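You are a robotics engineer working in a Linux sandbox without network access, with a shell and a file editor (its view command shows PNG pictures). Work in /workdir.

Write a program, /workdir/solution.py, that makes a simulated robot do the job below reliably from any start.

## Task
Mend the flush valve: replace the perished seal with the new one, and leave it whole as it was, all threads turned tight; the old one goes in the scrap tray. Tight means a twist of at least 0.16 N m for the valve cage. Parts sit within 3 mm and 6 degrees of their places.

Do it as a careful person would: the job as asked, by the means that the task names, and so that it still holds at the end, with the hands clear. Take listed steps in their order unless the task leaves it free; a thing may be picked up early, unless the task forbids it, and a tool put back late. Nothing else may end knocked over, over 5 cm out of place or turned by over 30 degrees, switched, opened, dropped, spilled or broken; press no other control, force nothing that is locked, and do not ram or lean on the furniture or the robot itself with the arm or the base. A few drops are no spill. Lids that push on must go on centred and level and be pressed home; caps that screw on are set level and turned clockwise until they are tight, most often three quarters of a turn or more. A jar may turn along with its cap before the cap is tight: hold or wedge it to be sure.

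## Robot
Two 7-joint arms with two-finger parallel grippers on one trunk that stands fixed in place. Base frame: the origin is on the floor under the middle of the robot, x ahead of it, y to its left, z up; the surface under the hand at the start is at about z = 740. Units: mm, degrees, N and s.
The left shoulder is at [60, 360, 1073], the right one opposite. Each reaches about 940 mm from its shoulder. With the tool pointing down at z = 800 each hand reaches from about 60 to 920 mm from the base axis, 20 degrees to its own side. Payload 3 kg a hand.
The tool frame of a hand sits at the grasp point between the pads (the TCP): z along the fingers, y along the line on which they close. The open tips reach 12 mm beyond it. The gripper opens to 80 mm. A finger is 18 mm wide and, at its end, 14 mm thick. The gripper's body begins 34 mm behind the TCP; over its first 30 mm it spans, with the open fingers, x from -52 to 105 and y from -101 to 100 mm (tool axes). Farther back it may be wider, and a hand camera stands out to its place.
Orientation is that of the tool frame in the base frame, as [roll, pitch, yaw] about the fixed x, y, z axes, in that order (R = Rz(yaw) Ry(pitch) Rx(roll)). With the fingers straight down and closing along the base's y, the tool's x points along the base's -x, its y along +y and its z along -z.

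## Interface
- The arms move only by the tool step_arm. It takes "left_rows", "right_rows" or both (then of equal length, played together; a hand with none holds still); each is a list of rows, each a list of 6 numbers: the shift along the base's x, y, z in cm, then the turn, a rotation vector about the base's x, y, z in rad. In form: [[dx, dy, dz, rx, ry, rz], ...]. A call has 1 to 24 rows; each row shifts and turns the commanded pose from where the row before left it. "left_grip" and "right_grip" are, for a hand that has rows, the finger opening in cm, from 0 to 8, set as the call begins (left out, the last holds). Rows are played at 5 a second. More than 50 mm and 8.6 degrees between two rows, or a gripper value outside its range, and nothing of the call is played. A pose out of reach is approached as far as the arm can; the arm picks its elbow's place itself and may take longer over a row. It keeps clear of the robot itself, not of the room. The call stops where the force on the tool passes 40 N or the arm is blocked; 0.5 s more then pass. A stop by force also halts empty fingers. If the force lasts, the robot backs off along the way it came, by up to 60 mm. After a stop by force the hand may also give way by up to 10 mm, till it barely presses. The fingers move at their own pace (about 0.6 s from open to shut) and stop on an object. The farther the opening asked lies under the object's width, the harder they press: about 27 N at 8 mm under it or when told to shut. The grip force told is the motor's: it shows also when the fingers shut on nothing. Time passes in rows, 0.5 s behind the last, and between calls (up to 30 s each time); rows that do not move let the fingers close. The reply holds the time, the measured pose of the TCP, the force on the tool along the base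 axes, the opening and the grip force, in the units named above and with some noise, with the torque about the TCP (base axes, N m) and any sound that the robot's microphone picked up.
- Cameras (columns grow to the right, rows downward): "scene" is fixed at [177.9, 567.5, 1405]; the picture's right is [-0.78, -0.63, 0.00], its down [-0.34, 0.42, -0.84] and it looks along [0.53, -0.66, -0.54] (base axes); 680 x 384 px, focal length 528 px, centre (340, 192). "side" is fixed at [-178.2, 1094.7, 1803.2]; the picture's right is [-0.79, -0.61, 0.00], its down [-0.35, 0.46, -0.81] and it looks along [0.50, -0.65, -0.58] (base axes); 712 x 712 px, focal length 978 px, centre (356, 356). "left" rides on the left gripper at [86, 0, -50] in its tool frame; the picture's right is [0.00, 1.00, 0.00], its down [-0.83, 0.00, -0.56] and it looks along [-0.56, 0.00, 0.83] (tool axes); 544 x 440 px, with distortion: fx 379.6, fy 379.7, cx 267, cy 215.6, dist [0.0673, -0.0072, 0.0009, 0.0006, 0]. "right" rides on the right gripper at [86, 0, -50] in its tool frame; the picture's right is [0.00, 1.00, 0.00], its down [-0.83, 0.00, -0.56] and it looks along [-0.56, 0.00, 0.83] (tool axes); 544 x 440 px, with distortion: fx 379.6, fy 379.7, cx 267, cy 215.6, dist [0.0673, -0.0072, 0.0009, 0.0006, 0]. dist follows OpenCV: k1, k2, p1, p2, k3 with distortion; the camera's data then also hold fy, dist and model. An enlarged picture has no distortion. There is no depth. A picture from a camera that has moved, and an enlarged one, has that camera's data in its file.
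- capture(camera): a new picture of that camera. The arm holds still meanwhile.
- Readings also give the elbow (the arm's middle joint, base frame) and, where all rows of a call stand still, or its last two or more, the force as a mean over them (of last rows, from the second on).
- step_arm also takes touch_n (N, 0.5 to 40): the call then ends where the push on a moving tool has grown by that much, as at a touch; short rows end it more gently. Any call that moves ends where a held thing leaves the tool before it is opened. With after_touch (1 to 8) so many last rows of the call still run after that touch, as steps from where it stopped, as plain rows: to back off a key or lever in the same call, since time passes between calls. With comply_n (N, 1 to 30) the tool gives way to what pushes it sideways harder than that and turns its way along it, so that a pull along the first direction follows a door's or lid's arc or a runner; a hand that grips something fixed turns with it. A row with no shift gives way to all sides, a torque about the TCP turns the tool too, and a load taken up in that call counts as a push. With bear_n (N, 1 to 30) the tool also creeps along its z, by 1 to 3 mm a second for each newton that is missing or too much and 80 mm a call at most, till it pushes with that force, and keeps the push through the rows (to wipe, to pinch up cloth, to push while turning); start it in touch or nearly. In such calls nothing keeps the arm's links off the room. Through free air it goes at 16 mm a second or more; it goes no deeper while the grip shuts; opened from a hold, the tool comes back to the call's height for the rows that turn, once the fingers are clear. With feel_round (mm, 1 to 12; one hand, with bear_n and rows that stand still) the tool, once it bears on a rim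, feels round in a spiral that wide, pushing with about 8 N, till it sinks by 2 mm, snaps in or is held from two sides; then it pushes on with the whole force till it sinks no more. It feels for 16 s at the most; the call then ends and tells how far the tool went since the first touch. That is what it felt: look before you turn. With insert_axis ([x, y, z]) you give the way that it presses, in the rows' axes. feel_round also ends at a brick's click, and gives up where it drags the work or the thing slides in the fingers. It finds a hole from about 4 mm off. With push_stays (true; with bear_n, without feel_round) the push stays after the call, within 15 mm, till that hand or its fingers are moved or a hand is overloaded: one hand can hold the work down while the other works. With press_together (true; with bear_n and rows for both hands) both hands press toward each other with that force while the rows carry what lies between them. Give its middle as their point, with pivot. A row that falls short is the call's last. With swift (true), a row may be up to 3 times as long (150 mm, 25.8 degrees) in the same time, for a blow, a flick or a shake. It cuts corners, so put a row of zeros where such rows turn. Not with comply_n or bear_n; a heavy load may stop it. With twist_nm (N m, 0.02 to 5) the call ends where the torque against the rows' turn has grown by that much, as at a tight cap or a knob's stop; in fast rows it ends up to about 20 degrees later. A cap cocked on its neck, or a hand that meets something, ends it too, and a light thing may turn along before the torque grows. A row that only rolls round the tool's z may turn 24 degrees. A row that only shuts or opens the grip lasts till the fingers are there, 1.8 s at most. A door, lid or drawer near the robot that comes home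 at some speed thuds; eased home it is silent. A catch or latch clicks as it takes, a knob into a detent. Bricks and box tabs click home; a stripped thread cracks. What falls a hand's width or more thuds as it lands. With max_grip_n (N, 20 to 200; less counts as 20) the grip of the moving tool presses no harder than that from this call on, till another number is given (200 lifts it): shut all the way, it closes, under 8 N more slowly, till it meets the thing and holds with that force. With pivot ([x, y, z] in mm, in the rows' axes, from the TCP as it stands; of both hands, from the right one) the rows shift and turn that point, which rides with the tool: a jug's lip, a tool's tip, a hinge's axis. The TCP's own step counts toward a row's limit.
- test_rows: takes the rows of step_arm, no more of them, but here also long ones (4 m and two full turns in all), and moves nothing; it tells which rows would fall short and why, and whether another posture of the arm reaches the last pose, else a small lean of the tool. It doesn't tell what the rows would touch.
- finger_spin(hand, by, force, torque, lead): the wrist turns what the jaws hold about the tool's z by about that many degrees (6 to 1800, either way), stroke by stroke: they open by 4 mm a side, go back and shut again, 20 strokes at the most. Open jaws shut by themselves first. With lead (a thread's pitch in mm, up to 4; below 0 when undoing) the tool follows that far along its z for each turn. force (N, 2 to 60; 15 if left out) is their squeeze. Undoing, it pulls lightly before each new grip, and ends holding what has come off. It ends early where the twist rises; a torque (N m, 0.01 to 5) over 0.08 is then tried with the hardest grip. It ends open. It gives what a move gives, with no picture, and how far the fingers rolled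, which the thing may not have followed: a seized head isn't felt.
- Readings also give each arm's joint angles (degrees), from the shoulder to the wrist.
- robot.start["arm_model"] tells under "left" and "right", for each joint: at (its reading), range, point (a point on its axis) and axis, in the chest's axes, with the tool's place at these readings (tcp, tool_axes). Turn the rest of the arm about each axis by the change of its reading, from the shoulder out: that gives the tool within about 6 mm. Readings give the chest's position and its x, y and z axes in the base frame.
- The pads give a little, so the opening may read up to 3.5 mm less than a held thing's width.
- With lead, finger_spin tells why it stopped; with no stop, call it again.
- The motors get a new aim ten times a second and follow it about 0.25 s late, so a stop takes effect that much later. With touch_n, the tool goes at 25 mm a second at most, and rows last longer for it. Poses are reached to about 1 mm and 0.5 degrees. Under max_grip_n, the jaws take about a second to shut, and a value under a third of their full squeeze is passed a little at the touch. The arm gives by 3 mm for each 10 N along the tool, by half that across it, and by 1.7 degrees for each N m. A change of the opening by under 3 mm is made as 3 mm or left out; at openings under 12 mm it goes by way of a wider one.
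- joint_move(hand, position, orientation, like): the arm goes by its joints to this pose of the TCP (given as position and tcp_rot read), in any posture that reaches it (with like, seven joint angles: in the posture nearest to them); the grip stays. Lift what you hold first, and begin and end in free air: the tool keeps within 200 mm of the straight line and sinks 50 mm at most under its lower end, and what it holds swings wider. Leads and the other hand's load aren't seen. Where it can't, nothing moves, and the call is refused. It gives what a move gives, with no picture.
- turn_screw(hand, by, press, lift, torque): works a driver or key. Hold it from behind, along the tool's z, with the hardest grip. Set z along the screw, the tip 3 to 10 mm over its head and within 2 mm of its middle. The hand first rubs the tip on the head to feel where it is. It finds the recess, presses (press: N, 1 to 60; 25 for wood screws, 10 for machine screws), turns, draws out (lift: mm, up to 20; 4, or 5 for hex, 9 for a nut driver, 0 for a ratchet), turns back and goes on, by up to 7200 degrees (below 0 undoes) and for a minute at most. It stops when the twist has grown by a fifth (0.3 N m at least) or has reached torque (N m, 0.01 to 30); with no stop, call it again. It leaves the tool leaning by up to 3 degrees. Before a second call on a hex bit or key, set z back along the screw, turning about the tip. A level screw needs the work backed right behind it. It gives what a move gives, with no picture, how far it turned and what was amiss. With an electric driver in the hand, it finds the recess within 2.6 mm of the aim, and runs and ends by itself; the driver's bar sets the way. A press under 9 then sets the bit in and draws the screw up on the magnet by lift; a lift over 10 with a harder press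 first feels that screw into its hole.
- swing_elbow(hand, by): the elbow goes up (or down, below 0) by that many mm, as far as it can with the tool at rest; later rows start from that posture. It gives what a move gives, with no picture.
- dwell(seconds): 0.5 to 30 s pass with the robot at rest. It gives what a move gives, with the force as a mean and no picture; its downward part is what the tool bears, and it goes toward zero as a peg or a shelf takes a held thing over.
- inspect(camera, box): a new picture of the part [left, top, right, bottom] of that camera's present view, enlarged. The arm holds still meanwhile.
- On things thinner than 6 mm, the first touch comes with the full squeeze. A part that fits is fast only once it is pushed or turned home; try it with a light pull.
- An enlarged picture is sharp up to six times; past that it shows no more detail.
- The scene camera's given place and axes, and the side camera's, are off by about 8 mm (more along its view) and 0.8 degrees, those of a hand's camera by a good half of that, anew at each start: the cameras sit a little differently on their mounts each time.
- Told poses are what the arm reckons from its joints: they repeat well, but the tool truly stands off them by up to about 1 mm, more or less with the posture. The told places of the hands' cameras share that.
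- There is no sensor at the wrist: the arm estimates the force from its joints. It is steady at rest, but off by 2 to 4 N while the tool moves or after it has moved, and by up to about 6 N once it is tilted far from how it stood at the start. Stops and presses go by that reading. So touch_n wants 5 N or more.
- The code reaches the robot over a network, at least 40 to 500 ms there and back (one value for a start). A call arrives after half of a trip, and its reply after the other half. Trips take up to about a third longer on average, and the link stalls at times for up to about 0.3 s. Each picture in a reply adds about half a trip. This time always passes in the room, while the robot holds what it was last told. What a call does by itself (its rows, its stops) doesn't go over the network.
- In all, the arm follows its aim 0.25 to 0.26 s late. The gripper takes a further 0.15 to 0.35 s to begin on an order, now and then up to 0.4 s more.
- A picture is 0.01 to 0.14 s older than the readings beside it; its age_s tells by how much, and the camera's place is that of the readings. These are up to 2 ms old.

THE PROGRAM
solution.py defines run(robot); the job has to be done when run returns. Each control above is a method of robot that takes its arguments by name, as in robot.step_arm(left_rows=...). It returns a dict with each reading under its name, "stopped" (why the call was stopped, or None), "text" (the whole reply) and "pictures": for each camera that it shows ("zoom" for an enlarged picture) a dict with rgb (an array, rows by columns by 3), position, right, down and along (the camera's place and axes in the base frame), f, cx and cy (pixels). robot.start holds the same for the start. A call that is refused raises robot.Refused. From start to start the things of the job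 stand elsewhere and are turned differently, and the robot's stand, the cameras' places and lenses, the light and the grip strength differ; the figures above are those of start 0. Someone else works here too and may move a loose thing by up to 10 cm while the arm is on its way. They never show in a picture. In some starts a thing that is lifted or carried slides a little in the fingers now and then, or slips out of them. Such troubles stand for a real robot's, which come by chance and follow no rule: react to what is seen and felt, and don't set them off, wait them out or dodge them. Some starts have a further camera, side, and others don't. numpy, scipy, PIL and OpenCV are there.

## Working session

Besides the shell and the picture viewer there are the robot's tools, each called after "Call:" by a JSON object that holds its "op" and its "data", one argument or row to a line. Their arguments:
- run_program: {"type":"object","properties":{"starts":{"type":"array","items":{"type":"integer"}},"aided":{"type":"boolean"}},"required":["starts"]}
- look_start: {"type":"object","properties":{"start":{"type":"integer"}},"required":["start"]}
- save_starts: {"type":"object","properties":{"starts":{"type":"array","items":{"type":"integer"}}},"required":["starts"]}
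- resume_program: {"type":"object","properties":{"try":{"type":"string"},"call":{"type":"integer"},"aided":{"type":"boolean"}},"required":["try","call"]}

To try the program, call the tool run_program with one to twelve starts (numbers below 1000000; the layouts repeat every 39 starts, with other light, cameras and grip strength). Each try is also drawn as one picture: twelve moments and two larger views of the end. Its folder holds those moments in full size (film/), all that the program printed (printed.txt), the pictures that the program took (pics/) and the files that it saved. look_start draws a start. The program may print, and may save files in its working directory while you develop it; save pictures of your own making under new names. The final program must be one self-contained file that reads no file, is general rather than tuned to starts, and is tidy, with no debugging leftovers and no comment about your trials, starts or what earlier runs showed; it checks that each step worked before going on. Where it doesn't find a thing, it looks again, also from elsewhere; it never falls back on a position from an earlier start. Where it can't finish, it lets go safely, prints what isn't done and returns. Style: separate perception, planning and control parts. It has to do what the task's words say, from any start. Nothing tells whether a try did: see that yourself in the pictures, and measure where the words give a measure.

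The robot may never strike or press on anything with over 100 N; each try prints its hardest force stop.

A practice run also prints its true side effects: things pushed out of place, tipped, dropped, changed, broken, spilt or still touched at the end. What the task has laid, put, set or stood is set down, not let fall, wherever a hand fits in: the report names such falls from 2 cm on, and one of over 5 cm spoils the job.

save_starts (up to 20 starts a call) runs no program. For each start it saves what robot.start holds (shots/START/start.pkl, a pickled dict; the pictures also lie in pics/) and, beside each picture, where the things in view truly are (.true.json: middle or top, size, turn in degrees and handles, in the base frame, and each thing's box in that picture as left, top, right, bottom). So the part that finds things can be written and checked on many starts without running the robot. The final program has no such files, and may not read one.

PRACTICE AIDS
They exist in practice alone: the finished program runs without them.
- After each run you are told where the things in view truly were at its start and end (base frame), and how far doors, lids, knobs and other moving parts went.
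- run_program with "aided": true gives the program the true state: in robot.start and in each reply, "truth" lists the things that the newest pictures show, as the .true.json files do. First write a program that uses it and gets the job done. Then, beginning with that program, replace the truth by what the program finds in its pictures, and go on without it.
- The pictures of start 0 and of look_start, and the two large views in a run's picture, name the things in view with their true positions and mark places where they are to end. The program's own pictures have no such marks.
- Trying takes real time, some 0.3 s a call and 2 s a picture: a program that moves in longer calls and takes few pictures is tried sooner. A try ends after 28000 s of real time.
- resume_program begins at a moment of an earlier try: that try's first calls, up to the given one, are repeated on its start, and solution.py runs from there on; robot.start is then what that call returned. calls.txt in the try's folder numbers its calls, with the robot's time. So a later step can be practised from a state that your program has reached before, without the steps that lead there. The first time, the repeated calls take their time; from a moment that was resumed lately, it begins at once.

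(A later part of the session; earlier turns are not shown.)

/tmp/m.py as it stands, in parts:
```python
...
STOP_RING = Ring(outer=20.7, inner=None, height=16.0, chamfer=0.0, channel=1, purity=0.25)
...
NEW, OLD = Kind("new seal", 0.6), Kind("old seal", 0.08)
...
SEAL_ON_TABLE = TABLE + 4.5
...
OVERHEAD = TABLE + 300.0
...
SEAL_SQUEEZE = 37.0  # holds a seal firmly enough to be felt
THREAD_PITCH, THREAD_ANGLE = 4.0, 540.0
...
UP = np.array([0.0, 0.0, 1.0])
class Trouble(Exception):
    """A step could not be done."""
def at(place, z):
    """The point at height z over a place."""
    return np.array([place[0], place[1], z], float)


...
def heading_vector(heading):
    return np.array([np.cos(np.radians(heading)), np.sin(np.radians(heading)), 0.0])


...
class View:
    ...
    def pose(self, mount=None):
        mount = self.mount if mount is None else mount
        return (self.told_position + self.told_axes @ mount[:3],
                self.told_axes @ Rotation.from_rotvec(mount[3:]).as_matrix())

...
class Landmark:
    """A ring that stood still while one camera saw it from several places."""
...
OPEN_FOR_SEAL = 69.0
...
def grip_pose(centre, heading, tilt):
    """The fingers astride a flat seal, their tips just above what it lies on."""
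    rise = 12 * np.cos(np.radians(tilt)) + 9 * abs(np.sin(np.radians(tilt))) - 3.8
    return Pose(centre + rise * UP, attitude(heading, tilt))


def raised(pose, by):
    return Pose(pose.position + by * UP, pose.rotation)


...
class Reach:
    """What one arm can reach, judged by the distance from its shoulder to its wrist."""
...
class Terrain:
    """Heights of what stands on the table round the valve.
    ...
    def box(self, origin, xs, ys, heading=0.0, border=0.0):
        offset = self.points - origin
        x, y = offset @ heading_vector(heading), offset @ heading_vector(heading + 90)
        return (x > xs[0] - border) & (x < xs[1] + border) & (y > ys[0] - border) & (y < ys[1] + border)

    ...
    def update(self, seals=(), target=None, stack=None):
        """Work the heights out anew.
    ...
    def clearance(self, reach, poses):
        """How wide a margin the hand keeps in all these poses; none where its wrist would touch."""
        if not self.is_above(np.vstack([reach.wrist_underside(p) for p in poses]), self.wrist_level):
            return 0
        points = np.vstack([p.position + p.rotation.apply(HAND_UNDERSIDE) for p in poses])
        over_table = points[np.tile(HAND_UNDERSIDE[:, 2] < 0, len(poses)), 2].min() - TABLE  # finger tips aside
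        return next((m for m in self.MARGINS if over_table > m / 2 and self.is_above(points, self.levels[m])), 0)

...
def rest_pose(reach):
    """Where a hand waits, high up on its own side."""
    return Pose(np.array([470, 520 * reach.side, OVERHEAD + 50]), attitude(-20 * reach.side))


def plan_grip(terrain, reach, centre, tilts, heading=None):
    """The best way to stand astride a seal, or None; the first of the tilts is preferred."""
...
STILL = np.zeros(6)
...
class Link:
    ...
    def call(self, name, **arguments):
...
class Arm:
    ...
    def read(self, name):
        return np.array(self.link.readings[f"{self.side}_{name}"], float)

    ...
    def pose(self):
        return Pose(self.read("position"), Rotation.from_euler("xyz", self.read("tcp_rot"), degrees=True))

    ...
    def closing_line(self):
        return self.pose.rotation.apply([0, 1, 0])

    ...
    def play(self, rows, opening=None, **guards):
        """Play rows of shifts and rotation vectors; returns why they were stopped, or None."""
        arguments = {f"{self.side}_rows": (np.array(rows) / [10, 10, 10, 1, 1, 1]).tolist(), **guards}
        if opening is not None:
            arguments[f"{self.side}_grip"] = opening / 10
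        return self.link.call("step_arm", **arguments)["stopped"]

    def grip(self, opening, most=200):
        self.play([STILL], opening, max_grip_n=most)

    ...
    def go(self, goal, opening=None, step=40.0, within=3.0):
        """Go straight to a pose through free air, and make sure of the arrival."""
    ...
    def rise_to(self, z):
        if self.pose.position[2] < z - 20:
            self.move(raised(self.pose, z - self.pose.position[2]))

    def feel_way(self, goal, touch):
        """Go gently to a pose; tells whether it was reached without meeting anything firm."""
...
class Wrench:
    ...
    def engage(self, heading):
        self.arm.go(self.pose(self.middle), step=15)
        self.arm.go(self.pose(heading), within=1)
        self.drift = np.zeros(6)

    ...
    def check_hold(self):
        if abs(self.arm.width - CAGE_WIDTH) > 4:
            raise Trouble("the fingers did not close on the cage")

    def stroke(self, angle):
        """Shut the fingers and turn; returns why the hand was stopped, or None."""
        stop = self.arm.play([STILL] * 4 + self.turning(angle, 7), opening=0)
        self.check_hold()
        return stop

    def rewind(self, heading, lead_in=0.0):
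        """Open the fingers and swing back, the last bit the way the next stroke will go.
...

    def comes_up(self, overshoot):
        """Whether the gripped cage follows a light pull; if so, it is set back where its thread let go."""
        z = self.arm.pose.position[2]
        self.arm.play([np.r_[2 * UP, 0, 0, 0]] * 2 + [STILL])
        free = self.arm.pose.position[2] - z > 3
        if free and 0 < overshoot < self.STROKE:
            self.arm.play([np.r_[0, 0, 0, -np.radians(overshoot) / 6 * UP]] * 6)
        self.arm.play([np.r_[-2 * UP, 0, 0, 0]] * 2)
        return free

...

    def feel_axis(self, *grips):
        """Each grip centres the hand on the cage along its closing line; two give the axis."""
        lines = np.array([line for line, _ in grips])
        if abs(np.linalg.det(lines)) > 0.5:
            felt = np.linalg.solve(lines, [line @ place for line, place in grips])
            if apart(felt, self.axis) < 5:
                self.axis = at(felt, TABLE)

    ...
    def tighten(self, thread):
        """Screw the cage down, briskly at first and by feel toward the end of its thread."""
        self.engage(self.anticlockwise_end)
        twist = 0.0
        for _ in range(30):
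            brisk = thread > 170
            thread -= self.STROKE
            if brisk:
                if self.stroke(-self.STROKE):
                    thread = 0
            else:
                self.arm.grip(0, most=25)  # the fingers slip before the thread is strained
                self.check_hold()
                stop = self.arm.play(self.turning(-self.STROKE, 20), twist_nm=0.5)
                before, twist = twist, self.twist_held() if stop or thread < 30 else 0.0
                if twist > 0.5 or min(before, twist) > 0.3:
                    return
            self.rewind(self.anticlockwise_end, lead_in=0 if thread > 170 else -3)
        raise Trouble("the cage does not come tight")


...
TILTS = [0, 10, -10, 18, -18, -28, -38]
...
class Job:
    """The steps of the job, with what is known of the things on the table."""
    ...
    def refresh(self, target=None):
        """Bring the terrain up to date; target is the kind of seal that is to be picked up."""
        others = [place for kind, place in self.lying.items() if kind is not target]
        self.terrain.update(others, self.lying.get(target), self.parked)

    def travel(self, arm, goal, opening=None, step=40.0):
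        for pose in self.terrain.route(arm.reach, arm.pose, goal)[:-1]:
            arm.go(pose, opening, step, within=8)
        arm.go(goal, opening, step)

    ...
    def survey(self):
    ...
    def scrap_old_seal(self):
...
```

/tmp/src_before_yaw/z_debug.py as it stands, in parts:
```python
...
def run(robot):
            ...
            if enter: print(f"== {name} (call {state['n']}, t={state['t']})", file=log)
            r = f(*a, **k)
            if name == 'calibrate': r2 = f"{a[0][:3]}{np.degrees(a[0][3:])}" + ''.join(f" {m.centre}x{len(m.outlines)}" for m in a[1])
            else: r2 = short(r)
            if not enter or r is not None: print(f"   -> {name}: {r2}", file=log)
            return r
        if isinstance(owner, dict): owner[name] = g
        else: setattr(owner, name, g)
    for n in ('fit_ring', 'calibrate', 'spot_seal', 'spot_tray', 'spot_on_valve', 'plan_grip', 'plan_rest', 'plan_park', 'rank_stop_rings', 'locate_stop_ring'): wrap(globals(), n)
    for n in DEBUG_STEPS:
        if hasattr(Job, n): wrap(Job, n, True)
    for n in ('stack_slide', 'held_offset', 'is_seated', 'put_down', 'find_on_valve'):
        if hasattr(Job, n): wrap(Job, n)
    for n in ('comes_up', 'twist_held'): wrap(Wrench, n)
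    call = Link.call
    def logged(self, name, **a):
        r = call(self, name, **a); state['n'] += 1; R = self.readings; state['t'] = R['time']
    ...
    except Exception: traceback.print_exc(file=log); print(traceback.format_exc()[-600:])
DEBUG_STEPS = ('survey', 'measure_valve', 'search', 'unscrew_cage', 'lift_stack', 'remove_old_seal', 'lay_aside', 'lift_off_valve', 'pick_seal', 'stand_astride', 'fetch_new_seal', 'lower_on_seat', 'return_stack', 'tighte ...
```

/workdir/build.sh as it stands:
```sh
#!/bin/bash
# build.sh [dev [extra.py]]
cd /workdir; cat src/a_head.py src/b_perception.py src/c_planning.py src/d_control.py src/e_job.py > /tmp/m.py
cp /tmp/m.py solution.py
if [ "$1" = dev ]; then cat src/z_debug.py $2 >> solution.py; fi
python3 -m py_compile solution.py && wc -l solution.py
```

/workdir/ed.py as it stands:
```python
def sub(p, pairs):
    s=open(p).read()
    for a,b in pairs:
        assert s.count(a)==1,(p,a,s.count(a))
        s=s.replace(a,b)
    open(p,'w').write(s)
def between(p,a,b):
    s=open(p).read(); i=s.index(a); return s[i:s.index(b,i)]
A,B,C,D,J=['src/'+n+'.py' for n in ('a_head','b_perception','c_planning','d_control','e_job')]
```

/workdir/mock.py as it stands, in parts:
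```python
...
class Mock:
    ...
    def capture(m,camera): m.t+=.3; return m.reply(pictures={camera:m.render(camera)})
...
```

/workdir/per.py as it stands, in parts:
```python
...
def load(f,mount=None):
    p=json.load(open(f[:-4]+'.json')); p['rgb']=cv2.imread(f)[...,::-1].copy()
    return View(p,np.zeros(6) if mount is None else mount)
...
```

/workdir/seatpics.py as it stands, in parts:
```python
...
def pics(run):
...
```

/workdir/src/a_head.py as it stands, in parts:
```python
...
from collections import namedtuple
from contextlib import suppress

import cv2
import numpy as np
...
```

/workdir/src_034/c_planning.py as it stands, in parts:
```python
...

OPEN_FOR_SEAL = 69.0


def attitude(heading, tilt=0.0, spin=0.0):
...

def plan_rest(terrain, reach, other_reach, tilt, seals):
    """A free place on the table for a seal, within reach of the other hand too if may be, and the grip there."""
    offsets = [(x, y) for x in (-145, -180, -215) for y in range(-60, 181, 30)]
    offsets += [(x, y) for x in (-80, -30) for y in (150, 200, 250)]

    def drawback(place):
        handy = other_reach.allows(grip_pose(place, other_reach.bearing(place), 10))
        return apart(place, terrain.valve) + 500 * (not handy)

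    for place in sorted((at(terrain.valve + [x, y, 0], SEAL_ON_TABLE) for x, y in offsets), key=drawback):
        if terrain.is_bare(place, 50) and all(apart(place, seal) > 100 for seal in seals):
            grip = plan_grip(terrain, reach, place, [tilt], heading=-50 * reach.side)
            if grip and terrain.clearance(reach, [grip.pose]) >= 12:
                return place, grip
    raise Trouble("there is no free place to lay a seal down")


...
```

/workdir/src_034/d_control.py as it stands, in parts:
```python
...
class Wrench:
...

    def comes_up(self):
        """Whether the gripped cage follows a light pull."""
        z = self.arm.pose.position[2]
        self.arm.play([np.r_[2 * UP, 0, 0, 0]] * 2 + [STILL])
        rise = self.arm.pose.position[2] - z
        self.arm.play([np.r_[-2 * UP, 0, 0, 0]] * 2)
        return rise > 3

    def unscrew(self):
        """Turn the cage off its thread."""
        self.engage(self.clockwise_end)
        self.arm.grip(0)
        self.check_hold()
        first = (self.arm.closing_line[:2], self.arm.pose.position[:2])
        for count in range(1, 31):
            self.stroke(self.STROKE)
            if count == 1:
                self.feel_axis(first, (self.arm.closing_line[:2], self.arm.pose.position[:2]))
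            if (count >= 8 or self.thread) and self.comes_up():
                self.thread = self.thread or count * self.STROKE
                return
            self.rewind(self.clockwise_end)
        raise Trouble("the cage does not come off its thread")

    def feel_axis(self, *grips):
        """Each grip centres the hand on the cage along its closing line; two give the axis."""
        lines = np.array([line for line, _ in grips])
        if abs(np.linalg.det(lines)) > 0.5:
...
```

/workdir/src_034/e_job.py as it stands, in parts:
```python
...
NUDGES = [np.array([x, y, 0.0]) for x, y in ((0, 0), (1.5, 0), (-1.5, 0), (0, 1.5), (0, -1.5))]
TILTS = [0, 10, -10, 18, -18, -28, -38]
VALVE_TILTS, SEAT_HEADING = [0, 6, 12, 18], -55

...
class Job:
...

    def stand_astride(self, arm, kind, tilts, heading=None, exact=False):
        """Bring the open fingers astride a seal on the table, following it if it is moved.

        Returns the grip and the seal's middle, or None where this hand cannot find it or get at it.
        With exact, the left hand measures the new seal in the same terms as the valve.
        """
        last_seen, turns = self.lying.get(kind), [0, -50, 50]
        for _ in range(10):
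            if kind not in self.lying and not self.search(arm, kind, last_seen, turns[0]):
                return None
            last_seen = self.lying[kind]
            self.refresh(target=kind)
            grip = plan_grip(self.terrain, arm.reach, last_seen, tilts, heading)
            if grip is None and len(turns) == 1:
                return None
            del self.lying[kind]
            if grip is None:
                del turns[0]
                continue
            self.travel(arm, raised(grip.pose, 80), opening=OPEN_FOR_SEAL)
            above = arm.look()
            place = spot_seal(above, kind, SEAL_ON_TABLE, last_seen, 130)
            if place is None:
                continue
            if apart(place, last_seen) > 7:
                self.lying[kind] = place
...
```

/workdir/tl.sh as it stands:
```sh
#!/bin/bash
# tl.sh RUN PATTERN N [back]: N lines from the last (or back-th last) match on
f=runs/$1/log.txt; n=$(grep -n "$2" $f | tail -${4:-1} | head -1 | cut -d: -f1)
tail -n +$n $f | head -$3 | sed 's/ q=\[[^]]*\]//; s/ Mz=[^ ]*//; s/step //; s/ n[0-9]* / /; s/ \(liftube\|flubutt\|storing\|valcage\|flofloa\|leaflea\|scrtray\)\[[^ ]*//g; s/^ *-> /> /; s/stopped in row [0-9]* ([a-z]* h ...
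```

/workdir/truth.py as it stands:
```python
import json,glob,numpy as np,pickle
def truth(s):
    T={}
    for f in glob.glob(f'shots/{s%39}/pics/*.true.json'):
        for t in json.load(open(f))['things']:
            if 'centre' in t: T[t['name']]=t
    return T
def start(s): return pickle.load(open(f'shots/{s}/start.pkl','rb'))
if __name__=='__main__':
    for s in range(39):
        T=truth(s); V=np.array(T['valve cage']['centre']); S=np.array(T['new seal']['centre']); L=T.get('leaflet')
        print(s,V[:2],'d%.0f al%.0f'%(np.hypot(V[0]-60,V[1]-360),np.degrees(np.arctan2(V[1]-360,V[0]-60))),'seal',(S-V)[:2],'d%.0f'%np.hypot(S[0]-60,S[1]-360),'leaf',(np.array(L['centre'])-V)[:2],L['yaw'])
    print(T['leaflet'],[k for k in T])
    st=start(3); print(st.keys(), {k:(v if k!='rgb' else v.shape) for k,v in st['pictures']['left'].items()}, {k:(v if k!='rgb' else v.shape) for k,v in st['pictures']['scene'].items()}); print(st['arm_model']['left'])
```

```bash
cd /workdir && python3 - <<'E'
from ed import *
sub(D,[(between(D,"    def comes_up(self, overshoot):","    def feel_axis(self"),'''    def comes_up(self):
        """Whether the gripped cage follows a light pull."""
        z = self.arm.pose.position[2]
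        self.arm.play([np.r_[2 * UP, 0, 0, 0]] * 2 + [STILL])
        rise = self.arm.pose.position[2] - z
        self.arm.play([np.r_[-2 * UP, 0, 0, 0]] * 2)
        return rise > 3

    def unscrew(self):
        """Turn the cage off its thread and hardly farther, so that it will come tight facing as it did."""
        self.engage(self.clockwise_end)
        self.arm.grip(0)
        self.check_hold()
        first, turned = (self.arm.closing_line[:2], self.arm.pose.position[:2]), 0.0
        for count in range(1, 31):
            before = self.arm.pose.rotation
            self.stroke(np.clip(abs(THREAD_ANGLE - turned), 6, self.STROKE))
            turned += np.degrees((self.arm.pose.rotation * before.inv()).magnitude())
            if count == 1:
                self.feel_axis(first, (self.arm.closing_line[:2], self.arm.pose.position[:2]))
            if (count >= 8 or self.thread) and self.comes_up():
                self.thread = self.thread or turned
                return
            self.rewind(self.clockwise_end)
        raise Trouble("the cage does not come off its thread")

'''),
("brisk = thread > 170","brisk = thread > 150"),("if stop or thread < 30 else","if stop or thread < 10 else"),("lead_in=0 if thread > 170 else","lead_in=0 if thread > 150 else")])
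E
./build.sh dev; grep -n "== scrap_old_seal" runs/035_start275/log.txt; W=150 ./tl.sh 035_start275 "== remove_old_seal" 24; echo ...; W=150 ./tl.sh 035_start275 "== scrap_old_seal" 75 | grep -v "capt"; grep -n "perseal" runs/035_start275/log.txt | sed 's/ q=.* perseal/ perseal/' | cut -c1-60,100-150 | tail -8
```

```text
1562 solution.py
289:== scrap_old_seal (call 227, t=458.1)
== remove_old_seal (call 120, t=236.7)
> plan_grip: G[709.67  28.97 808.7 ]h-57t0
== lift_off_valve (call 120, t=236.7)
> plan_grip: G[709.67  28.97 808.7 ]h-57t0
[121] 240.2 l g78.0 p=[708.9,28.9,830.1] h=-57.2 tl=0.1 F=[-0.6,1.5,2.1] w=78.4/0.0 
[122] 242.5 l p=[710.5,29.1,801.3] h=-57.2 tl=0.1 F=[-1.3,-0.1,2.7] w=78.4/0.1  
[123] 244.8 l g37.0 p=[710.6,29.0,801.6] h=-57.1 tl=0.1 F=[-1.4,-0.1,2.4] w=55.4/18.9  perseal[710,30,801]y-90t0
[124] 247.2 l p=[710.2,29.2,822.7] h=-57.1 tl=0.3 F=[-0.9,0.2,0.0] w=38.6/7.9  perseal[710,30,818]y-90t1
== lay_aside (call 125, t=248.3)
> plan_grip: G[564.67  28.97 752.7 ]h-33t0
> plan_rest: ([564.67  28.97 744.5 ],G[564.67  28.97 752.7 ]h-33t0)
[126] 249.6 l p=[710.4,29.5,869.8] h=-57.1 tl=0.3 F=[-0.2,0.4,0.9] w=38.6/7.9  perseal[710,31,865]y-90t1
[127] 251.6 l p=[564.6,29.4,870.1] h=-33.0 tl=0.2 F=[-0.2,0.5,1.1] w=38.6/7.7  perseal[564,30,865]y-66t1
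[128] 253.1 l p=[565.2,28.0,782.5] h=-33.1 tl=0.1 F=[-1.9,0.6,2.5] w=38.6/7.9  perseal[565,29,778]y-66t1
[129] 255.4 l p=[564.5,29.0,754.3] h=-33.6 tl=0.1 F=[-1.7,1.5,1.5] w=38.6/7.9  perseal[564,30,749]y-66t1
[130] 256.7 l g64.0 p=[563.7,29.4,753.9] h=-33.6 tl=0.1 F=[-1.5,0.6,1.4] w=63.6/0.0  perseal[563,31,744]y-66t0
[131] 258.3 l p=[564.3,28.6,833.3] h=-33.1 tl=0.1 F=[-1.6,0.1,0.7] w=63.6/0.0  
> put_down: True
[133] 259.4 capt l p=[564.2,28.6,833.2] h=-33.1 tl=0.1 F=[-1.6,0.7,0.8] w=63.6/0.0  
> spot_seal: [562.67  30.57 744.5 ]
> lay_aside: True
> lift_off_valve: True
== fetch_new_seal (call 133, t=259.4)
== stand_astride (call 133, t=259.4)
...
== scrap_old_seal (call 227, t=458.1)
== find_tray (call 227, t=458.1)
[228] 461.2 r p=[582.9,-252.8,1069.8] h=11.8 tl=9.7 F=[0.5,-1.7,-0.4] w=79.6/0.0  
> spot_tray: ([ 688.68 -241.04  740.  ],90.00)
> spot_seal: None
> find_tray: ([ 688.68 -241.04  740.  ],90.00,False)
== pick_seal (call 230, t=462.4)
== stand_astride (call 230, t=462.4)
> plan_grip: G[562.67  30.57 752.7 ]h33t0
[231] 465.8 r g69.0 p=[562.9,30.6,833.5] h=32.7 tl=0.3 F=[0.5,-1.7,-0.8] w=68.6/0.1  
> spot_seal: [564.67  30.57 744.5 ]
[234] 469.8 r p=[565.3,31.4,782.6] h=32.6 tl=0.4 F=[-0.1,-0.5,-1.0] w=68.6/0.1  perseal[654,23,744]y-64t0
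[235] 472.1 r p=[563.8,31.3,752.4] h=33.0 tl=0.1 F=[0.8,-0.8,-0.4] w=68.6/0.0  
> stand_astride: (G[562.67  30.57 752.7 ]h33t0,[564.67  30.57 744.5 ])
[236] 473.4 r g37.0 p=[563.8,31.3,752.4] h=33.0 tl=0.1 F=[0.8,-0.9,-0.4] w=36.7/0.0  
[237] 474.9 r p=[563.8,31.5,770.7] h=33.0 tl=0.1 F=[0.7,-0.9,-1.4] w=36.7/0.1  
[239] 477.4 r g69.0 p=[563.8,31.4,770.5] h=33.0 tl=0.1 F=[0.6,-0.9,-1.3] w=68.6/0.1  
== stand_astride (call 239, t=477.4)
> plan_grip: G[564.67  30.57 752.7 ]h33t0
[240] 478.6 r g69.0 p=[564.4,29.4,832.7] h=33.0 tl=0.1 F=[1.5,0.0,-1.0] w=68.6/0.1  
> spot_seal: [649.07  23.37 744.5 ]
> plan_grip: None
== search (call 242, t=479.8)
[243] 483.1 r p=[564.6,30.5,1039.9] h=33.0 tl=0.1 F=[0.6,-0.7,-0.9] w=68.6/0.0  
[244] 485.2 r p=[558.6,51.1,1060.2] h=-17.1 tl=10.2 F=[1.8,-0.6,-1.1] w=68.6/0.0  
> spot_seal: [653.73  21.15 744.5 ]
> search: True
> plan_grip: None
== search (call 246, t=486.5)
[247] 491.1 r p=[641.5,-73.6,1060.4] h=82.7 tl=10.2 F=[0.3,-0.5,-0.6] w=68.6/0.0  
> spot_seal: None
[250] 494.9 r p=[499.9,-80.8,1059.9] h=32.2 tl=9.9 F=[1.6,-1.9,-0.5] w=68.6/0.1  
> spot_seal: [656.22  21.33 744.5 ]
> search: True
> plan_grip: None
== pass_seal (call 252, t=496.1)
[253] 500.7 r p=[469.5,-520.9,1089.8] h=20.3 tl=0.2 F=[1.0,-1.1,0.0] w=68.6/0.0  
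== pick_seal (call 253, t=500.7)
== stand_astride (call 253, t=500.7)
> plan_grip: None
== search (call 253, t=500.7)
[254] 505.3 l p=[638.3,115.8,1060.4] h=-79.5 tl=10.2 F=[-1.6,-0.1,2.7] w=77.6/0.1  
> spot_seal: None
[257] 509.9 l p=[496.1,133.2,1059.6] h=-27.7 tl=9.9 F=[-2.1,1.4,0.6] w=77.6/0.0  
> spot_seal: [652.14  23.27 744.5 ]
> search: True
> plan_grip: None
== search (call 259, t=511.1)
[260] 514.5 l p=[563.3,-10.6,1059.7] h=20.4 tl=9.8 F=[-2.3,1.1,0.5] w=77.6/0.3  
> spot_seal: None
[263] 518.4 l p=[495.3,133.2,1060.1] h=-27.4 tl=10.2 F=[-1.2,1.9,0.7] w=77.6/0.1  
> spot_seal: None
[266] 522.0 l p=[635.8,273.3,1060.2] h=-9.0 tl=9.9 F=[-1.9,1.1,0.9] w=77.6/0.0  
> spot_seal: None
[269] 526.0 l p=[772.7,148.7,1059.5] h=-68.6 tl=5.2 F=[-2.1,1.5,0.7] w=77.6/0.1  
> spot_seal: None
[272] 530.3 l p=[508.8,-37.8,1060.0] h=-41.6 tl=9.5 F=[-1.4,0.8,-0.3] w=77.6/0.1  
> spot_seal: None
[275] 535.0 l p=[494.3,399.9,1060.0] h=5.4 tl=10.1 F=[-1.3,-1.2,-1.1] w=77.6/0.0  
> spot_seal: None
[278] 540.0 l p=[693.5,-22.5,1060.2] h=9.6 tl=5.2 F=[-1.5,1.0,2.3] w=77.6/0.0  
155:[123] 244.8 step l n1 g37.0 p=[710.6,29.0,801.6] h=-57.14/18.9 perseal[710,30,801]y-90t0
156:[124] 247.2 step l n8 p=[710.2,29.2,822.7] h=-57.1 tl=0.perseal[710,30,818]y-90t1
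160:[126] 249.6 step l n2 p=[710.4,29.5,869.8] h=-57.1 tl=0.perseal[710,31,865]y-90t1
161:[127] 251.6 step l n6 p=[564.6,29.4,870.1] h=-33.0 tl=0.perseal[564,30,865]y-66t1
162:[128] 253.1 step l n4 p=[565.2,28.0,782.5] h=-33.1 tl=0.perseal[565,29,778]y-66t1
163:[129] 255.4 step l n8 p=[564.5,29.0,754.3] h=-33.6 tl=0.erseal[564,30,749]y-66t1
164:[130] 256.7 step l n1 g64.0 p=[563.7,29.4,753.9] h=-33.6/0.0 perseal[563,31,744]y-66t0
302:[234] 469.8 step r n4 p=[565.3,31.4,782.6] h=32.6 tl=0.4 perseal[654,23,744]y-64t0
```

```bash
cd /workdir && cat atcall.py; ls runs/035_start275/pics | tail -50 | tr '\n' ' '; python3 atcall.py 035_start275:242 035_start275:246 035_start275:252 035_start275:259
```

```text
import sys,re,glob,cv2,numpy as np
def pic(run,call):
    caps=[int(x) for x in re.findall(r'^\[(\d+)\] \S+ capt',open(f'runs/{run}/log.txt').read(),re.M)]
    return [f for f in sorted(glob.glob(f'runs/{run}/pics/*.png')) if '/000_' not in f][caps.index(call)]
if __name__=='__main__':
    im=[cv2.resize(cv2.imread(pic(a.split(':')[0],int(a.split(':')[1])))[::-1,::-1],None,fx=.62,fy=.62,interpolation=cv2.INTER_AREA) for a in sys.argv[1:]]
    while len(im)%3: im.append(im[0]*0)
    cv2.imwrite('/tmp/a.png',np.vstack([np.hstack(im[i:i+3]) for i in range(0,len(im),3)]))
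168_left.json 168_left.png 173_left.json 173_left.png 176_left.json 176_left.png 179_left.json 179_left.png 184_left.json 184_left.png 192_left.json 192_left.png 195_left.json 195_left.png 202_left.json 202_left.png 209_left.json 209_left.png 267_left.json 267_left.png 272_right.json 272_right.png 276_right.json 276_right.png 285_right.json 285_right.png 289_right.json 289_right.png 293_right.json 293_right.png 296_right.json 296_right.png 300_left.json 300_left.png 303_left.json 303_left.png 306_left.json 306_left.png 310_left.json 310_left.png 313_left.json 313_left.png 316_left.json 316_left.png 319_left.json 319_left.png 322_left.json 322_left.png 325_left.json 325_left.png 
```

View /tmp/a.png

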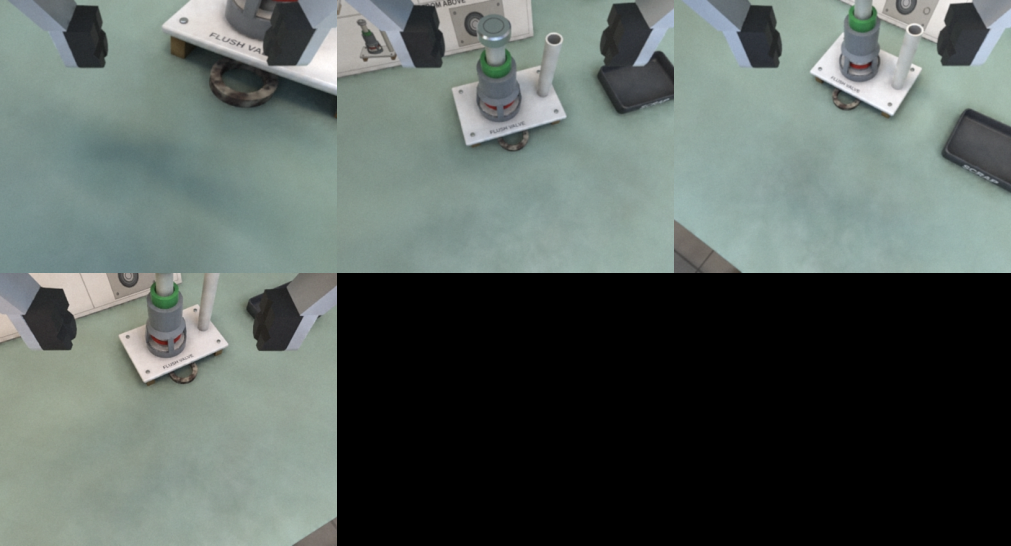

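```bash
cd /workdir && cat moves.py; python3 moves.py 0 2>&1 | tail -40; cat sweep.py
```

```text
import re,glob,sys,numpy as np
for f in sorted(sum((glob.glob(f'runs/{r}*/log.txt') for r in sys.argv[1:]),[])):
    last={};V=None;out=[]
    for l in open(f):
        m=re.search(r'storing\[([-\d,]+)\]',l)
        if m and V is None: V=np.array(eval(m[1]))
        for m in re.finditer(r'(perseal|newseal|scrtray|leaflet|toobox|[a-z]+)\[([-\d,]+)\]y(-?\d+)t(\d+)',l):
            if m[1] in('storing','valcage','liftube','flubutt','flofloa'): continue
            p=np.array(eval(m[2])); q=last.get(m[1])
            if q is not None and np.hypot(*(p-q)[:2])>12 and abs(p[2]-q[2])<3 and (p[2]<753 or 'seal' not in m[1]): out.append(f"{m[1]} {(q-V)[:2]}->{(p-V)[:2]} d{np.hypot(*(p-q)[:2]):.0f} @{l.split()[0]}")
            last[m[1]]=p
    if out: print(f.split('/')[1],V[:2],'; '.join(out))
020_start107 [760 -20] perseal [-154   11]->[-184   53] d52 @[209]
022_start168 [810 130] perseal [-145    0]->[-117  -83] d88 @[184]
022_start169 [760  80] perseal [-143   59]->[-162  123] d67 @[185]
022_start174 [660  30] newseal [-173  -30]->[-116   -9] d61 @[115]
022_start185 [760 -20] newseal [ 87 120]->[ -3 165] d101 @[101]
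022_start190 [760  30] perseal [-146  119]->[-174   25] d98 @[190]
023_start198 [610  30] perseal [-145    0]->[-110   83] d90 @[196]
023_start211 [660  30] perseal [-146    0]->[-88   6] d58 @[192]
023_start218 [610 -20] newseal [133 -69]->[ 108 -120] d57 @[103]
034_start258 [610 -20] newseal [ 52 146]->[101 184] d62 @[101]; newseal [101 184]->[123 201] d28 @[102]
034_start262 [760  80] perseal [-144    0]->[-102  -62] d75 @[190]
035_start275 [710  30] perseal [-147    1]->[-56  -7] d91 @[234]
import sys,numpy as np,importlib.util,collections
from truth import truth
spec=importlib.util.spec_from_file_location('sol','/tmp/m.py'); S=importlib.util.module_from_spec(spec); spec.loader.exec_module(S)
L,R=S.Reach(np.array([60,360,1073.])),S.Reach(np.array([60,-360,1073.]))
rng=np.random.default_rng(0)
for s in map(int,sys.argv[1:]):
    T=truth(s); V=np.r_[T['stop ring']['centre'][:2],740.]; N=np.r_[T['new seal']['centre'][:2],744.5]
    t=S.Terrain(V); t.bare[:]=True; t.bare&=~t.box(V+[-25,-270,0],(-50,50),(-65,65))
    park=(V+[-150,-270,0] if V[0]>620 else V+[-110,-170,0],-15.)
    c=collections.Counter(); bad=[]
    for r in (55,100):
      for a in range(0,360,45):
        p=N+r*S.heading_vector(a); d=p-V
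        if -58-45<d[0]<58+45 and -116-45<d[1]<62+45: continue
        t.update([V+[-145,0,4.5]],p,park); g=S.plan_grip(t,L,p,S.TILTS,-45)
        if g: c['L']+=1; continue
        t.update([V+[-145,0,4.5]],p,None); g=S.plan_grip(t,R,p,S.TILTS)
        if g: c['R']+=1; bad.append(f"R{d[:2].round()}t{g.tilt}")
        else: c['none']+=1; bad.append(f"NONE{d[:2].round()}")
    print(s,V[:2],(N-V)[:2],dict(c),' '.join(bad),flush=True)
```

```bash
cd /workdir && nproc && cat > sweep2.py <<'E'
import sys,numpy as np,importlib.util,collections,multiprocessing as mp
from truth import truth
spec=importlib.util.spec_from_file_location('sol','/tmp/m.py'); S=importlib.util.module_from_spec(spec); spec.loader.exec_module(S)
L,R=S.Reach(np.array([60,360,1073.])),S.Reach(np.array([60,-360,1073.]))
def one(s):
    T=truth(s); V=np.r_[T['stop ring']['centre'][:2],740.]; N=np.r_[T['new seal']['centre'][:2],744.5]
    t=S.Terrain(V); t.bare[:]=True; t.bare&=~t.box(V+[-25,-270,0],(-50,50),(-65,65))
    park=(V+[-150,-270,0] if V[0]>620 else V+[-110,-170,0],-15.)
    n=0; bad=[]
    for r in (58,75,92):
      for a in range(0,360,15):
        p=N+r*S.heading_vector(a); d=p-V
        gap=lambda y0,y1: np.hypot(max(abs(d[0])-56,0),max(y0-d[1],d[1]-y1,0))
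        if min(gap(42,60),gap(-114,-96))<28: continue
        n+=1
        if gap(-116,62)>60: continue
        t.update([],p,park); g=S.plan_grip(t,L,p,S.TILTS,-45)
        if g: continue
        t.update([],p,None); g=S.plan_grip(t,R,p,S.TILTS)
        if not g: bad.append(tuple(int(x) for x in d[:2]))
    return s,V[:2],(N-V)[:2],n,bad
if __name__=='__main__':
    tot=0
    with mp.Pool() as P:
        for s,V,N,n,bad in P.imap(one,range(39)):
            tot+=len(bad)/n
            if bad: print(s,V,N,n,len(bad),str(bad).replace(' ',''),flush=True)
    print('share',tot/39)
E
export OMP_NUM_THREADS=1 OPENBLAS_NUM_THREADS=1; time python3 sweep2.py
```

```text
2
4 [660. 130.] [-71. 106.] 56 1 [(-71,14)]
9 [610.  80.] [-103.   64.] 59 5 [(-74,13),(-65,0),(-49,10),(-57,-15),(-37,-1)]
13 [760.  80.] [-152.  -57.] 70 2 [(-60,-57),(-63,-33)]
21 [660. 130.] [90.  1.] 56 15 [(32,1),(33,-14),(39,-28),(48,-40),(61,-49),(15,1),(17,-18),(25,-36),(36,-52),(52,-63),(70,-71),(-2,1),(1,-22),(10,-45),(24,-64)]
23 [610. -20.] [133. -69.] 62 8 [(82,-40),(76,-53),(75,-69),(68,-31),(60,-49),(67,-3),(53,-23),(44,-45)]
29 [760. -20.] [ 87. 120.] 61 6 [(87,62),(102,63),(87,45),(106,47),(87,28),(110,31)]
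34 [760.  30.] [-162.    6.] 70 1 [(-70,6)]
share 0.016428464232961897
real	0m41.387s
user	1m20.020s
sys	0m0.870s
```

```bash
cd /workdir && python3 - <<'E'
from ed import *
sub(C,[('''def plan_rest(''','''def plan_slide(terrain, reach, centre):
    """The poses between which a hemmed-in seal, pinched off its middle, slides into the open; or None."""
    bearing = reach.bearing(centre)
    for offset, tilt, turn, sign in product((5, 10, 15), TILTS, sorted(reach.turns, key=abs), (-1, 1)):
        outward = sign * heading_vector(bearing + turn)
        way = [grip_pose(centre + (offset + far) * outward, bearing + turn, tilt) for far in (0, 25, 50)]
        poses = [raised(pose, by) for pose in way for by in (0, 40, 80)]
        if all(map(reach.allows, poses)) and terrain.clearance(reach, poses):
            return way[0], way[-1]
    return None


def plan_rest('''),
("OPEN_FOR_SEAL = 69.0\n","OPEN_FOR_SEAL = 69.0\nTILTS = [0, 10, -10, 18, -18, -28, -38]\n")])
sub(A,[("from contextlib import suppress\n","from contextlib import suppress\nfrom itertools import product\n")])
sub(J,[("TILTS = [0, 10, -10, 18, -18, -28, -38]\nVALVE","VALVE"),
('''    def stand_astride(self''','''    def slide_out(self, arm, kind):
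        """Draw a seal that is hemmed in, or partly under the valve, into the open; tells whether there is a way."""
        way = plan_slide(self.terrain, arm.reach, self.lying[kind])
        if way is None:
            return False
        start, end = way
        self.travel(arm, raised(start, 45), opening=OPEN_FOR_SEAL)
        if arm.feel_way(start, touch=7):
            arm.grip(SEAL_SQUEEZE + 8, most=20)
            arm.feel_way(end, touch=10)
            arm.grip(OPEN_FOR_SEAL)
            self.lying[kind] = self.lying[kind] + end.position - start.position
        arm.go(raised(arm.pose, 80))
        return True

    def stand_astride(self'''),
('''            if grip is None and len(turns) == 1:
                return None
''','''            if grip is None and len(turns) == 1:
                if not self.slide_out(arm, kind):
                    return None
                continue
''')])
E
sed -i "s/'plan_grip', 'plan_rest'/'plan_grip', 'plan_slide', 'plan_rest'/; s/'pass_seal', 'find_tray')/'pass_seal', 'find_tray', 'slide_out')/" src/z_debug.py
cat exp/capture_range.py | head -30; sed -n 1,12p runs/035_start275/calls.txt; grep -n "^24[0-3]\b" runs/035_start275/calls.txt | cut -c1-200; wc -l runs/035_start275/calls.txt
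```

```text
def dev_run(robot):
    job = Job(robot); job.survey(); job.open_valve(); job.remove_old_seal()
    arm = job.left; lower = Job.lower_on_seat; state = {}
    def biased(self, hold):
        b = state.pop('bias', (0, 0))
        ok = lower(self, hold._replace(offset=hold.offset)) if b == (0, 0) else None
        if ok is None:
            held = Job.held_offset
            Job.held_offset = lambda s, h: (lambda o: None if o is None else o - np.array([b[0], b[1], 0]))(held(s, h))
            try: ok = lower(self, hold)
            finally: Job.held_offset = held
        state['n'] = state.get('n', 0) + 1
        return ok
    Job.lower_on_seat = biased
    seated = Job.is_seated
    def noted(self, view):
        r = seated(self, view); state.setdefault('seen', []).append(int(r)); return r
    Job.is_seated = noted
    for b in [(0, 0), (1.5, 0), (-1.5, 0), (0, 1.5), (0, -1.5), (2.5, 0), (-2.5, 0), (0, 2.5)]:
        state.clear(); state['bias'] = b
        job.fit_new_seal()
        print(b, state['seen'], end='; ')
        for _ in range(3):
            if job.lift_off_valve(NEW, job.seat): break
1 2.3 s step_arm
2 4.0 s step_arm
3 5.2 s dwell
4 5.4 s capture
5 7.8 s step_arm
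6 9.0 s dwell
7 9.2 s capture
8 11.4 s step_arm
9 12.9 s step_arm
10 14.1 s dwell
11 14.3 s capture
12 16.8 s step_arm
240:240 478.6 s step_arm
241:241 479.8 s dwell
242:242 480.1 s capture
243:243 483.1 s step_arm
282 runs/035_start275/calls.txt
```

```bash
cd /workdir && python3 - <<'E'
import pickle,numpy as np
s=pickle.load(open('shots/2/start.pkl','rb'))
def plain(x):
    if isinstance(x,dict): return {k:plain(v) for k,v in x.items()}
    if isinstance(x,(list,tuple,np.ndarray)): return [plain(v) for v in x]
    return x.item() if hasattr(x,'item') else x
open('exp/resumed.py','w').write('''

ARM_MODEL = %r


class Resumed:
    def __init__(self, robot):
        self._r = robot; pics = {}; st = dict(robot.start)
        for c in ('scene', 'left', 'right'):
            r = robot.capture(camera=c); pics.update(r['pictures']); st.update(r)
        st.setdefault('chest position', [0, 0, 1073.1])
        self.start = {**st, 'arm_model': ARM_MODEL, 'pictures': pics}
    def __getattr__(self, n): return getattr(self._r, n)
''' % plain(s['arm_model']))
open('exp/under.py','w').write(open('exp/resumed.py').read()+'''

def dev_run(robot):
    job = Job(Resumed(robot)); job.right.rise_to(OVERHEAD)
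    search = Job.search; Job.search = lambda *a: True
    job.survey(); Job.search = search
    job.travel = lambda *a, **k: (job.refresh() if not job.terrain.levels else None, Job.travel(job, *a, **k))
    job.left.go(rest_pose(job.left.reach))
    job.lying[OLD] = np.array([649, 23.4, 744.5])
    job.scrap_old_seal(); print("done")
''')
E
./build.sh dev exp/under.py
```

```text
1615 solution.py
```

Call:
{"op": "resume_program", "data": {
  "try": "runs/035_start275",
  "call": 242,
  "aided": true
}}

```text
start 275: the program ran to its end; ended at 591 s after 63 calls; force stops 0; side effects: none; picture: runs/037_start275/film.png
truly, at the start (base frame, mm): new seal middle [658.0, 185.0, 744.0], turned -56.0 degrees; lift tube middle [710.0, 30.0, 856.0], turned -90.0 degrees; stop ring middle [710.0, 30.0, 874.0], turned -90.0 degrees; flush button middle [710.0, 30.0, 916.0], turned -90.0 degrees; valve cage middle [710.0, 30.0, 819.0], turned -90.0 degrees; perished seal middle [710.0, 30.0, 800.0], turned -90.0 degrees; scrap tray top [685.0, -240.0, 744.0], turned -90.0 degrees; scrap tray middle [685.0, -240.0, 752.0], turned -90.0 degrees
truly, at the end (base frame, mm): new seal middle [710.0, 30.0, 800.0], turned -66.0 degrees; lift tube middle [710.0, 30.0, 856.0], turned -88.0 degrees; stop ring middle [710.0, 30.0, 874.0], turned -61.0 degrees; flush button middle [710.0, 29.0, 916.0], turned -85.0 degrees; valve cage middle [710.0, 30.0, 819.0], turned -57.0 degrees; perished seal middle [654.0, 23.0, 744.0], turned -64.0 degrees; scrap tray top [685.0, -240.0, 744.0], turned -90.0 degrees; scrap tray middle [685.0, -240.0, 752.0], turned -90.0 degrees; leaflet middle [968.0, 116.0, 873.0], turned -91.0 degrees
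.get('dev_run') or _run)(robot)
         ~~~~~~~~~~~~~~~~~~~~~~~~~~~~~~~~~~^^^^^^^
  File "solution.py", line 1615, in dev_run
    job.scrap_old_seal(); print("done")
    ~~~~~~~~~~~~~~~~~~^^
  File "solution.py", line 1560, in g
    r = f(*a, **k)
  File "solution.py", line 1511, in scrap_old_seal
    self.pass_seal(self.left, OLD)
    ~~~~~~~~~~~~~~^^^^^^^^^^^^^^^^
  File "solution.py", line 1560, in g
    r = f(*a, **k)
  File "solution.py", line 1410, in pass_seal
    raise Trouble(f"neither hand finds a way to the {kind.name}")
<run_path>.Trouble: neither hand finds a way to the old seal
```

```bash
cd /workdir; W=150 ./tl.sh 037_start275 "== scrap_old_seal" 75 | grep -v "capt"
```

```text
== scrap_old_seal (call 20, t=513.5)
== find_tray (call 20, t=513.5)
[21] 515.8 r p=[582.7,-251.2,1070.2] h=11.5 tl=10.2 F=[0.4,-1.9,-1.0] w=68.6/0.1  
> spot_tray: ([ 689.07 -247.34  740.  ],90.00)
> spot_seal: None
> find_tray: ([ 689.07 -247.34  740.  ],90.00,False)
== pick_seal (call 23, t=517.1)
== stand_astride (call 23, t=517.1)
> plan_grip: None
== search (call 23, t=517.1)
[24] 521.1 r p=[558.4,51.3,1059.9] h=-16.8 tl=10.0 F=[0.5,-1.3,-0.4] w=68.6/0.1  
> spot_seal: [650.25  15.9  744.5 ]
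> search: True
> plan_grip: None
== search (call 26, t=522.3)
[27] 527.3 r p=[637.9,-78.8,1060.0] h=82.5 tl=10.1 F=[1.1,0.1,-1.2] w=68.6/0.1  
> spot_seal: None
[30] 531.2 r p=[499.6,-82.6,1060.0] h=32.3 tl=10.0 F=[0.8,-0.9,0.1] w=68.6/0.0  
> spot_seal: [657.    15.12 744.5 ]
> search: True
> plan_grip: None
== slide_out (call 32, t=532.5)
> plan_slide: None
> slide_out: False
== pass_seal (call 32, t=532.5)
[33] 546.5 r p=[469.8,-520.8,1089.8] h=20.2 tl=0.3 F=[1.1,-0.7,0.0] w=68.6/0.1  
== pick_seal (call 33, t=546.5)
== stand_astride (call 33, t=546.5)
> plan_grip: None
== search (call 33, t=546.5)
[34] 551.3 l p=[640.9,110.3,1060.4] h=-80.1 tl=10.2 F=[-2.0,0.2,-0.1] w=77.6/0.0  
> spot_seal: None
[37] 556.0 l p=[495.9,130.9,1060.0] h=-27.9 tl=9.8 F=[-2.3,1.5,0.5] w=77.6/0.0  
> spot_seal: [652.23  23.43 744.5 ]
> search: True
> plan_grip: None
== search (call 39, t=557.1)
[40] 560.9 l p=[563.6,-9.3,1060.2] h=20.5 tl=10.0 F=[-1.8,1.4,1.2] w=77.6/0.0  
> spot_seal: None
[43] 564.9 l p=[494.8,132.7,1059.9] h=-27.7 tl=9.9 F=[-1.3,-1.5,-1.0] w=77.6/0.1  
> spot_seal: None
[46] 569.2 l p=[635.4,272.4,1060.9] h=-8.8 tl=10.1 F=[-2.2,0.3,0.6] w=77.6/0.1  
> spot_seal: None
[49] 574.1 l p=[774.5,149.5,1059.5] h=-68.2 tl=5.2 F=[-1.6,-0.2,1.0] w=77.6/0.1  
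> spot_seal: None
[52] 579.2 l p=[509.2,-39.3,1060.1] h=-42.1 tl=9.8 F=[-1.2,0.3,1.3] w=77.6/0.0  
> spot_seal: None
[55] 584.0 l p=[494.8,399.3,1059.5] h=5.4 tl=10.0 F=[-1.7,-0.1,0.8] w=77.6/0.1  
> spot_seal: None
[58] 589.1 l p=[695.0,-22.1,1060.9] h=9.7 tl=5.3 F=[-1.4,2.0,1.4] w=77.6/0.0  
> spot_seal: None
> search: False
Traceback (most recent call last):
  File "solution.py", line 1590, in run
    try: (globals().get('dev_run') or _run)(robot)
         ~~~~~~~~~~~~~~~~~~~~~~~~~~~~~~~~~~^^^^^^^
  File "solution.py", line 1615, in dev_run
    job.scrap_old_seal(); print("done")
    ~~~~~~~~~~~~~~~~~~^^
  File "solution.py", line 1560, in g
    r = f(*a, **k)
  File "solution.py", line 1511, in scrap_old_seal
```

```bash
cd /workdir && cat > near.py <<'E'
import sys,time,numpy as np,importlib.util,multiprocessing as mp
spec=importlib.util.spec_from_file_location('sol','/tmp/m.py'); S=importlib.util.module_from_spec(spec); spec.loader.exec_module(S)
L,R=S.Reach(np.array([60,360,1073.])),S.Reach(np.array([60,-360,1073.]))
V=np.array([710,30,740.])
def row(y):
    t=S.Terrain(V); t.bare[:]=True; out=[]
    for x in range(-92,-43,4):
        p=V+[x,y,4.5]; t.update([],p,None)
        if S.plan_grip(t,R,p,S.TILTS): out.append('G')
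        elif S.plan_grip(t,L,p,S.TILTS): out.append('g')
        elif S.plan_slide(t,R,p): out.append('S')
        elif S.plan_slide(t,L,p): out.append('s')
        else: out.append('.')
    return y,' '.join(out)
if __name__=='__main__':
    print('x from -92 to -44 by 4')
    with mp.Pool() as P:
        for y,r in P.imap(row,(-60,-40,-20,0,20)): print(f'{y:4}',r,flush=True)
E
export OMP_NUM_THREADS=1 OPENBLAS_NUM_THREADS=1; time python3 near.py
```

```text
x from -92 to -44 by 4
 -60 G G G G G S S S S . . . .
 -40 G G G G G S S S S . . . .
 -20 G G G G G S S S . . . . .
   0 G G G G S S S S . . . . .
  20 G G G G g S S S . . . . .
real	6m48.648s
user	11m41.706s
sys	0m0.442s
```

```bash
cd /workdir && grep -n "== scrap_old_seal" runs/034_start266/log.txt; W=140 ./tl.sh 034_start266 "== scrap_old_seal" 14 | grep -v capt; cp exp/resumed.py exp/slide.py; cat >> exp/slide.py <<'E'


def dev_run(robot):
    job = Job(Resumed(robot)); arm = job.right
    job.stop_ring = Landmark(STOP_RING, [660, 30, 874.]); job.terrain = Terrain(job.valve); job.terrain.bare[:] = True
    job.refresh()
    def true():
        t = arm.link.call("capture", camera="right").get('truth'); t = t.get('things') if isinstance(t, dict) else t
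        return np.array(next(x['centre'] for x in t if x['name'] == 'perished seal'), float)
    c = true(); out = []
    for offset, tilt, far in ((10, 18, 50), (15, 18, -50), (20, 18, 50), (15, 10, -50), (20, 10, 50), (24, 18, -50)):
        h = 90; o = -np.sign(far) * heading_vector(h); h = 90 if far > 0 else -90
        if h == -90: tilt, h = -tilt, 90
        way = [grip_pose(at(c, SEAL_ON_TABLE) + (offset + f) * o, h, tilt) for f in (0, 50)]
        globals()['plan_slide'] = lambda *a: way
        job.lying[OLD] = at(c, SEAL_ON_TABLE); job.slide_out(arm, OLD)
        n = true(); out.append((offset, tilt, round(float((n - c) @ o)), round(n[2]))); c = n
    print(out)
E
./build.sh dev exp/slide.py
```

```text
233:== scrap_old_seal (call 180, t=359.5)
== scrap_old_seal (call 180, t=359.5)
== find_tray (call 180, t=359.5)
[181] 361.6 r p=[532.2,-251.9,1069.3] h=13.0 tl=10.0 F=[-1.4,-0.2,-0.7] w=79.9/0.1  
> spot_tray: ([ 638.51 -243.27  740.  ],90.00)
> spot_seal: None
> find_tray: ([ 638.51 -243.27  740.  ],90.00,False)
== pick_seal (call 183, t=362.7)
== stand_astride (call 183, t=362.7)
> plan_grip: G[512.74  31.39 752.7 ]h31t0
[184] 365.9 r g69.0 p=[512.3,31.2,833.5] h=30.6 tl=0.2 F=[-1.2,1.2,0.2] w=69.1/0.0  
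> spot_seal: [517.46  27.57 744.5 ]
[187] 368.8 r p=[518.1,27.9,782.3] h=31.0 tl=0.1 F=[-1.5,-0.7,0.1] w=69.1/0.0  
1623 solution.py
```

```bash
cd /workdir && sed -i 's/h = 90; o = -np.sign(far) \* heading_vector(h); h = 90 if far > 0 else -90/h = 0; o = -np.sign(far) * heading_vector(h); tilt *= int(np.sign(far))/; /if h == -90/d' exp/slide.py && ./build.sh dev exp/slide.py
```

```text
1622 solution.py
```

Call:
{"op": "resume_program", "data": {
  "try": "runs/034_start266",
  "call": 186,
  "aided": true
}}

```text
start 266: the program ran to its end; ended at 448 s after 50 calls; force stops 0; side effects: none; picture: runs/038_start266/film.png
truly, at the start (base frame, mm): new seal middle [662.0, 195.0, 744.0], turned -67.0 degrees; lift tube middle [660.0, 30.0, 856.0], turned -90.0 degrees; stop ring middle [660.0, 30.0, 874.0], turned -90.0 degrees; flush button middle [660.0, 30.0, 916.0], turned -90.0 degrees; valve cage middle [660.0, 30.0, 819.0], turned -90.0 degrees; perished seal middle [660.0, 30.0, 800.0], turned -90.0 degrees; scrap tray top [635.0, -240.0, 744.0], turned -90.0 degrees; scrap tray middle [635.0, -240.0, 752.0], turned -90.0 degrees
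truly, at the end (base frame, mm): new seal middle [660.0, 30.0, 800.0], turned -73.0 degrees; lift tube middle [659.0, 30.0, 856.0], turned -90.0 degrees; stop ring middle [660.0, 30.0, 874.0], turned -61.0 degrees; flush button middle [660.0, 30.0, 916.0], turned -119.0 degrees; valve cage middle [660.0, 30.0, 819.0], turned -53.0 degrees; perished seal middle [496.0, 37.0, 744.0], turned -76.0 degrees; scrap tray top [635.0, -240.0, 744.0], turned -90.0 degrees; leaflet middle [864.0, 41.0, 873.0], turned -92.0 degrees; scrap tray middle [635.0, -240.0, 752.0], turned -90.0 degrees
[(10, 18, 48, 744), (15, -18, 48, 744), (20, 18, -3, 744), (15, -10, 31, 744), (20, 10, 48, 744), (24, -18, -4, 744)]
```

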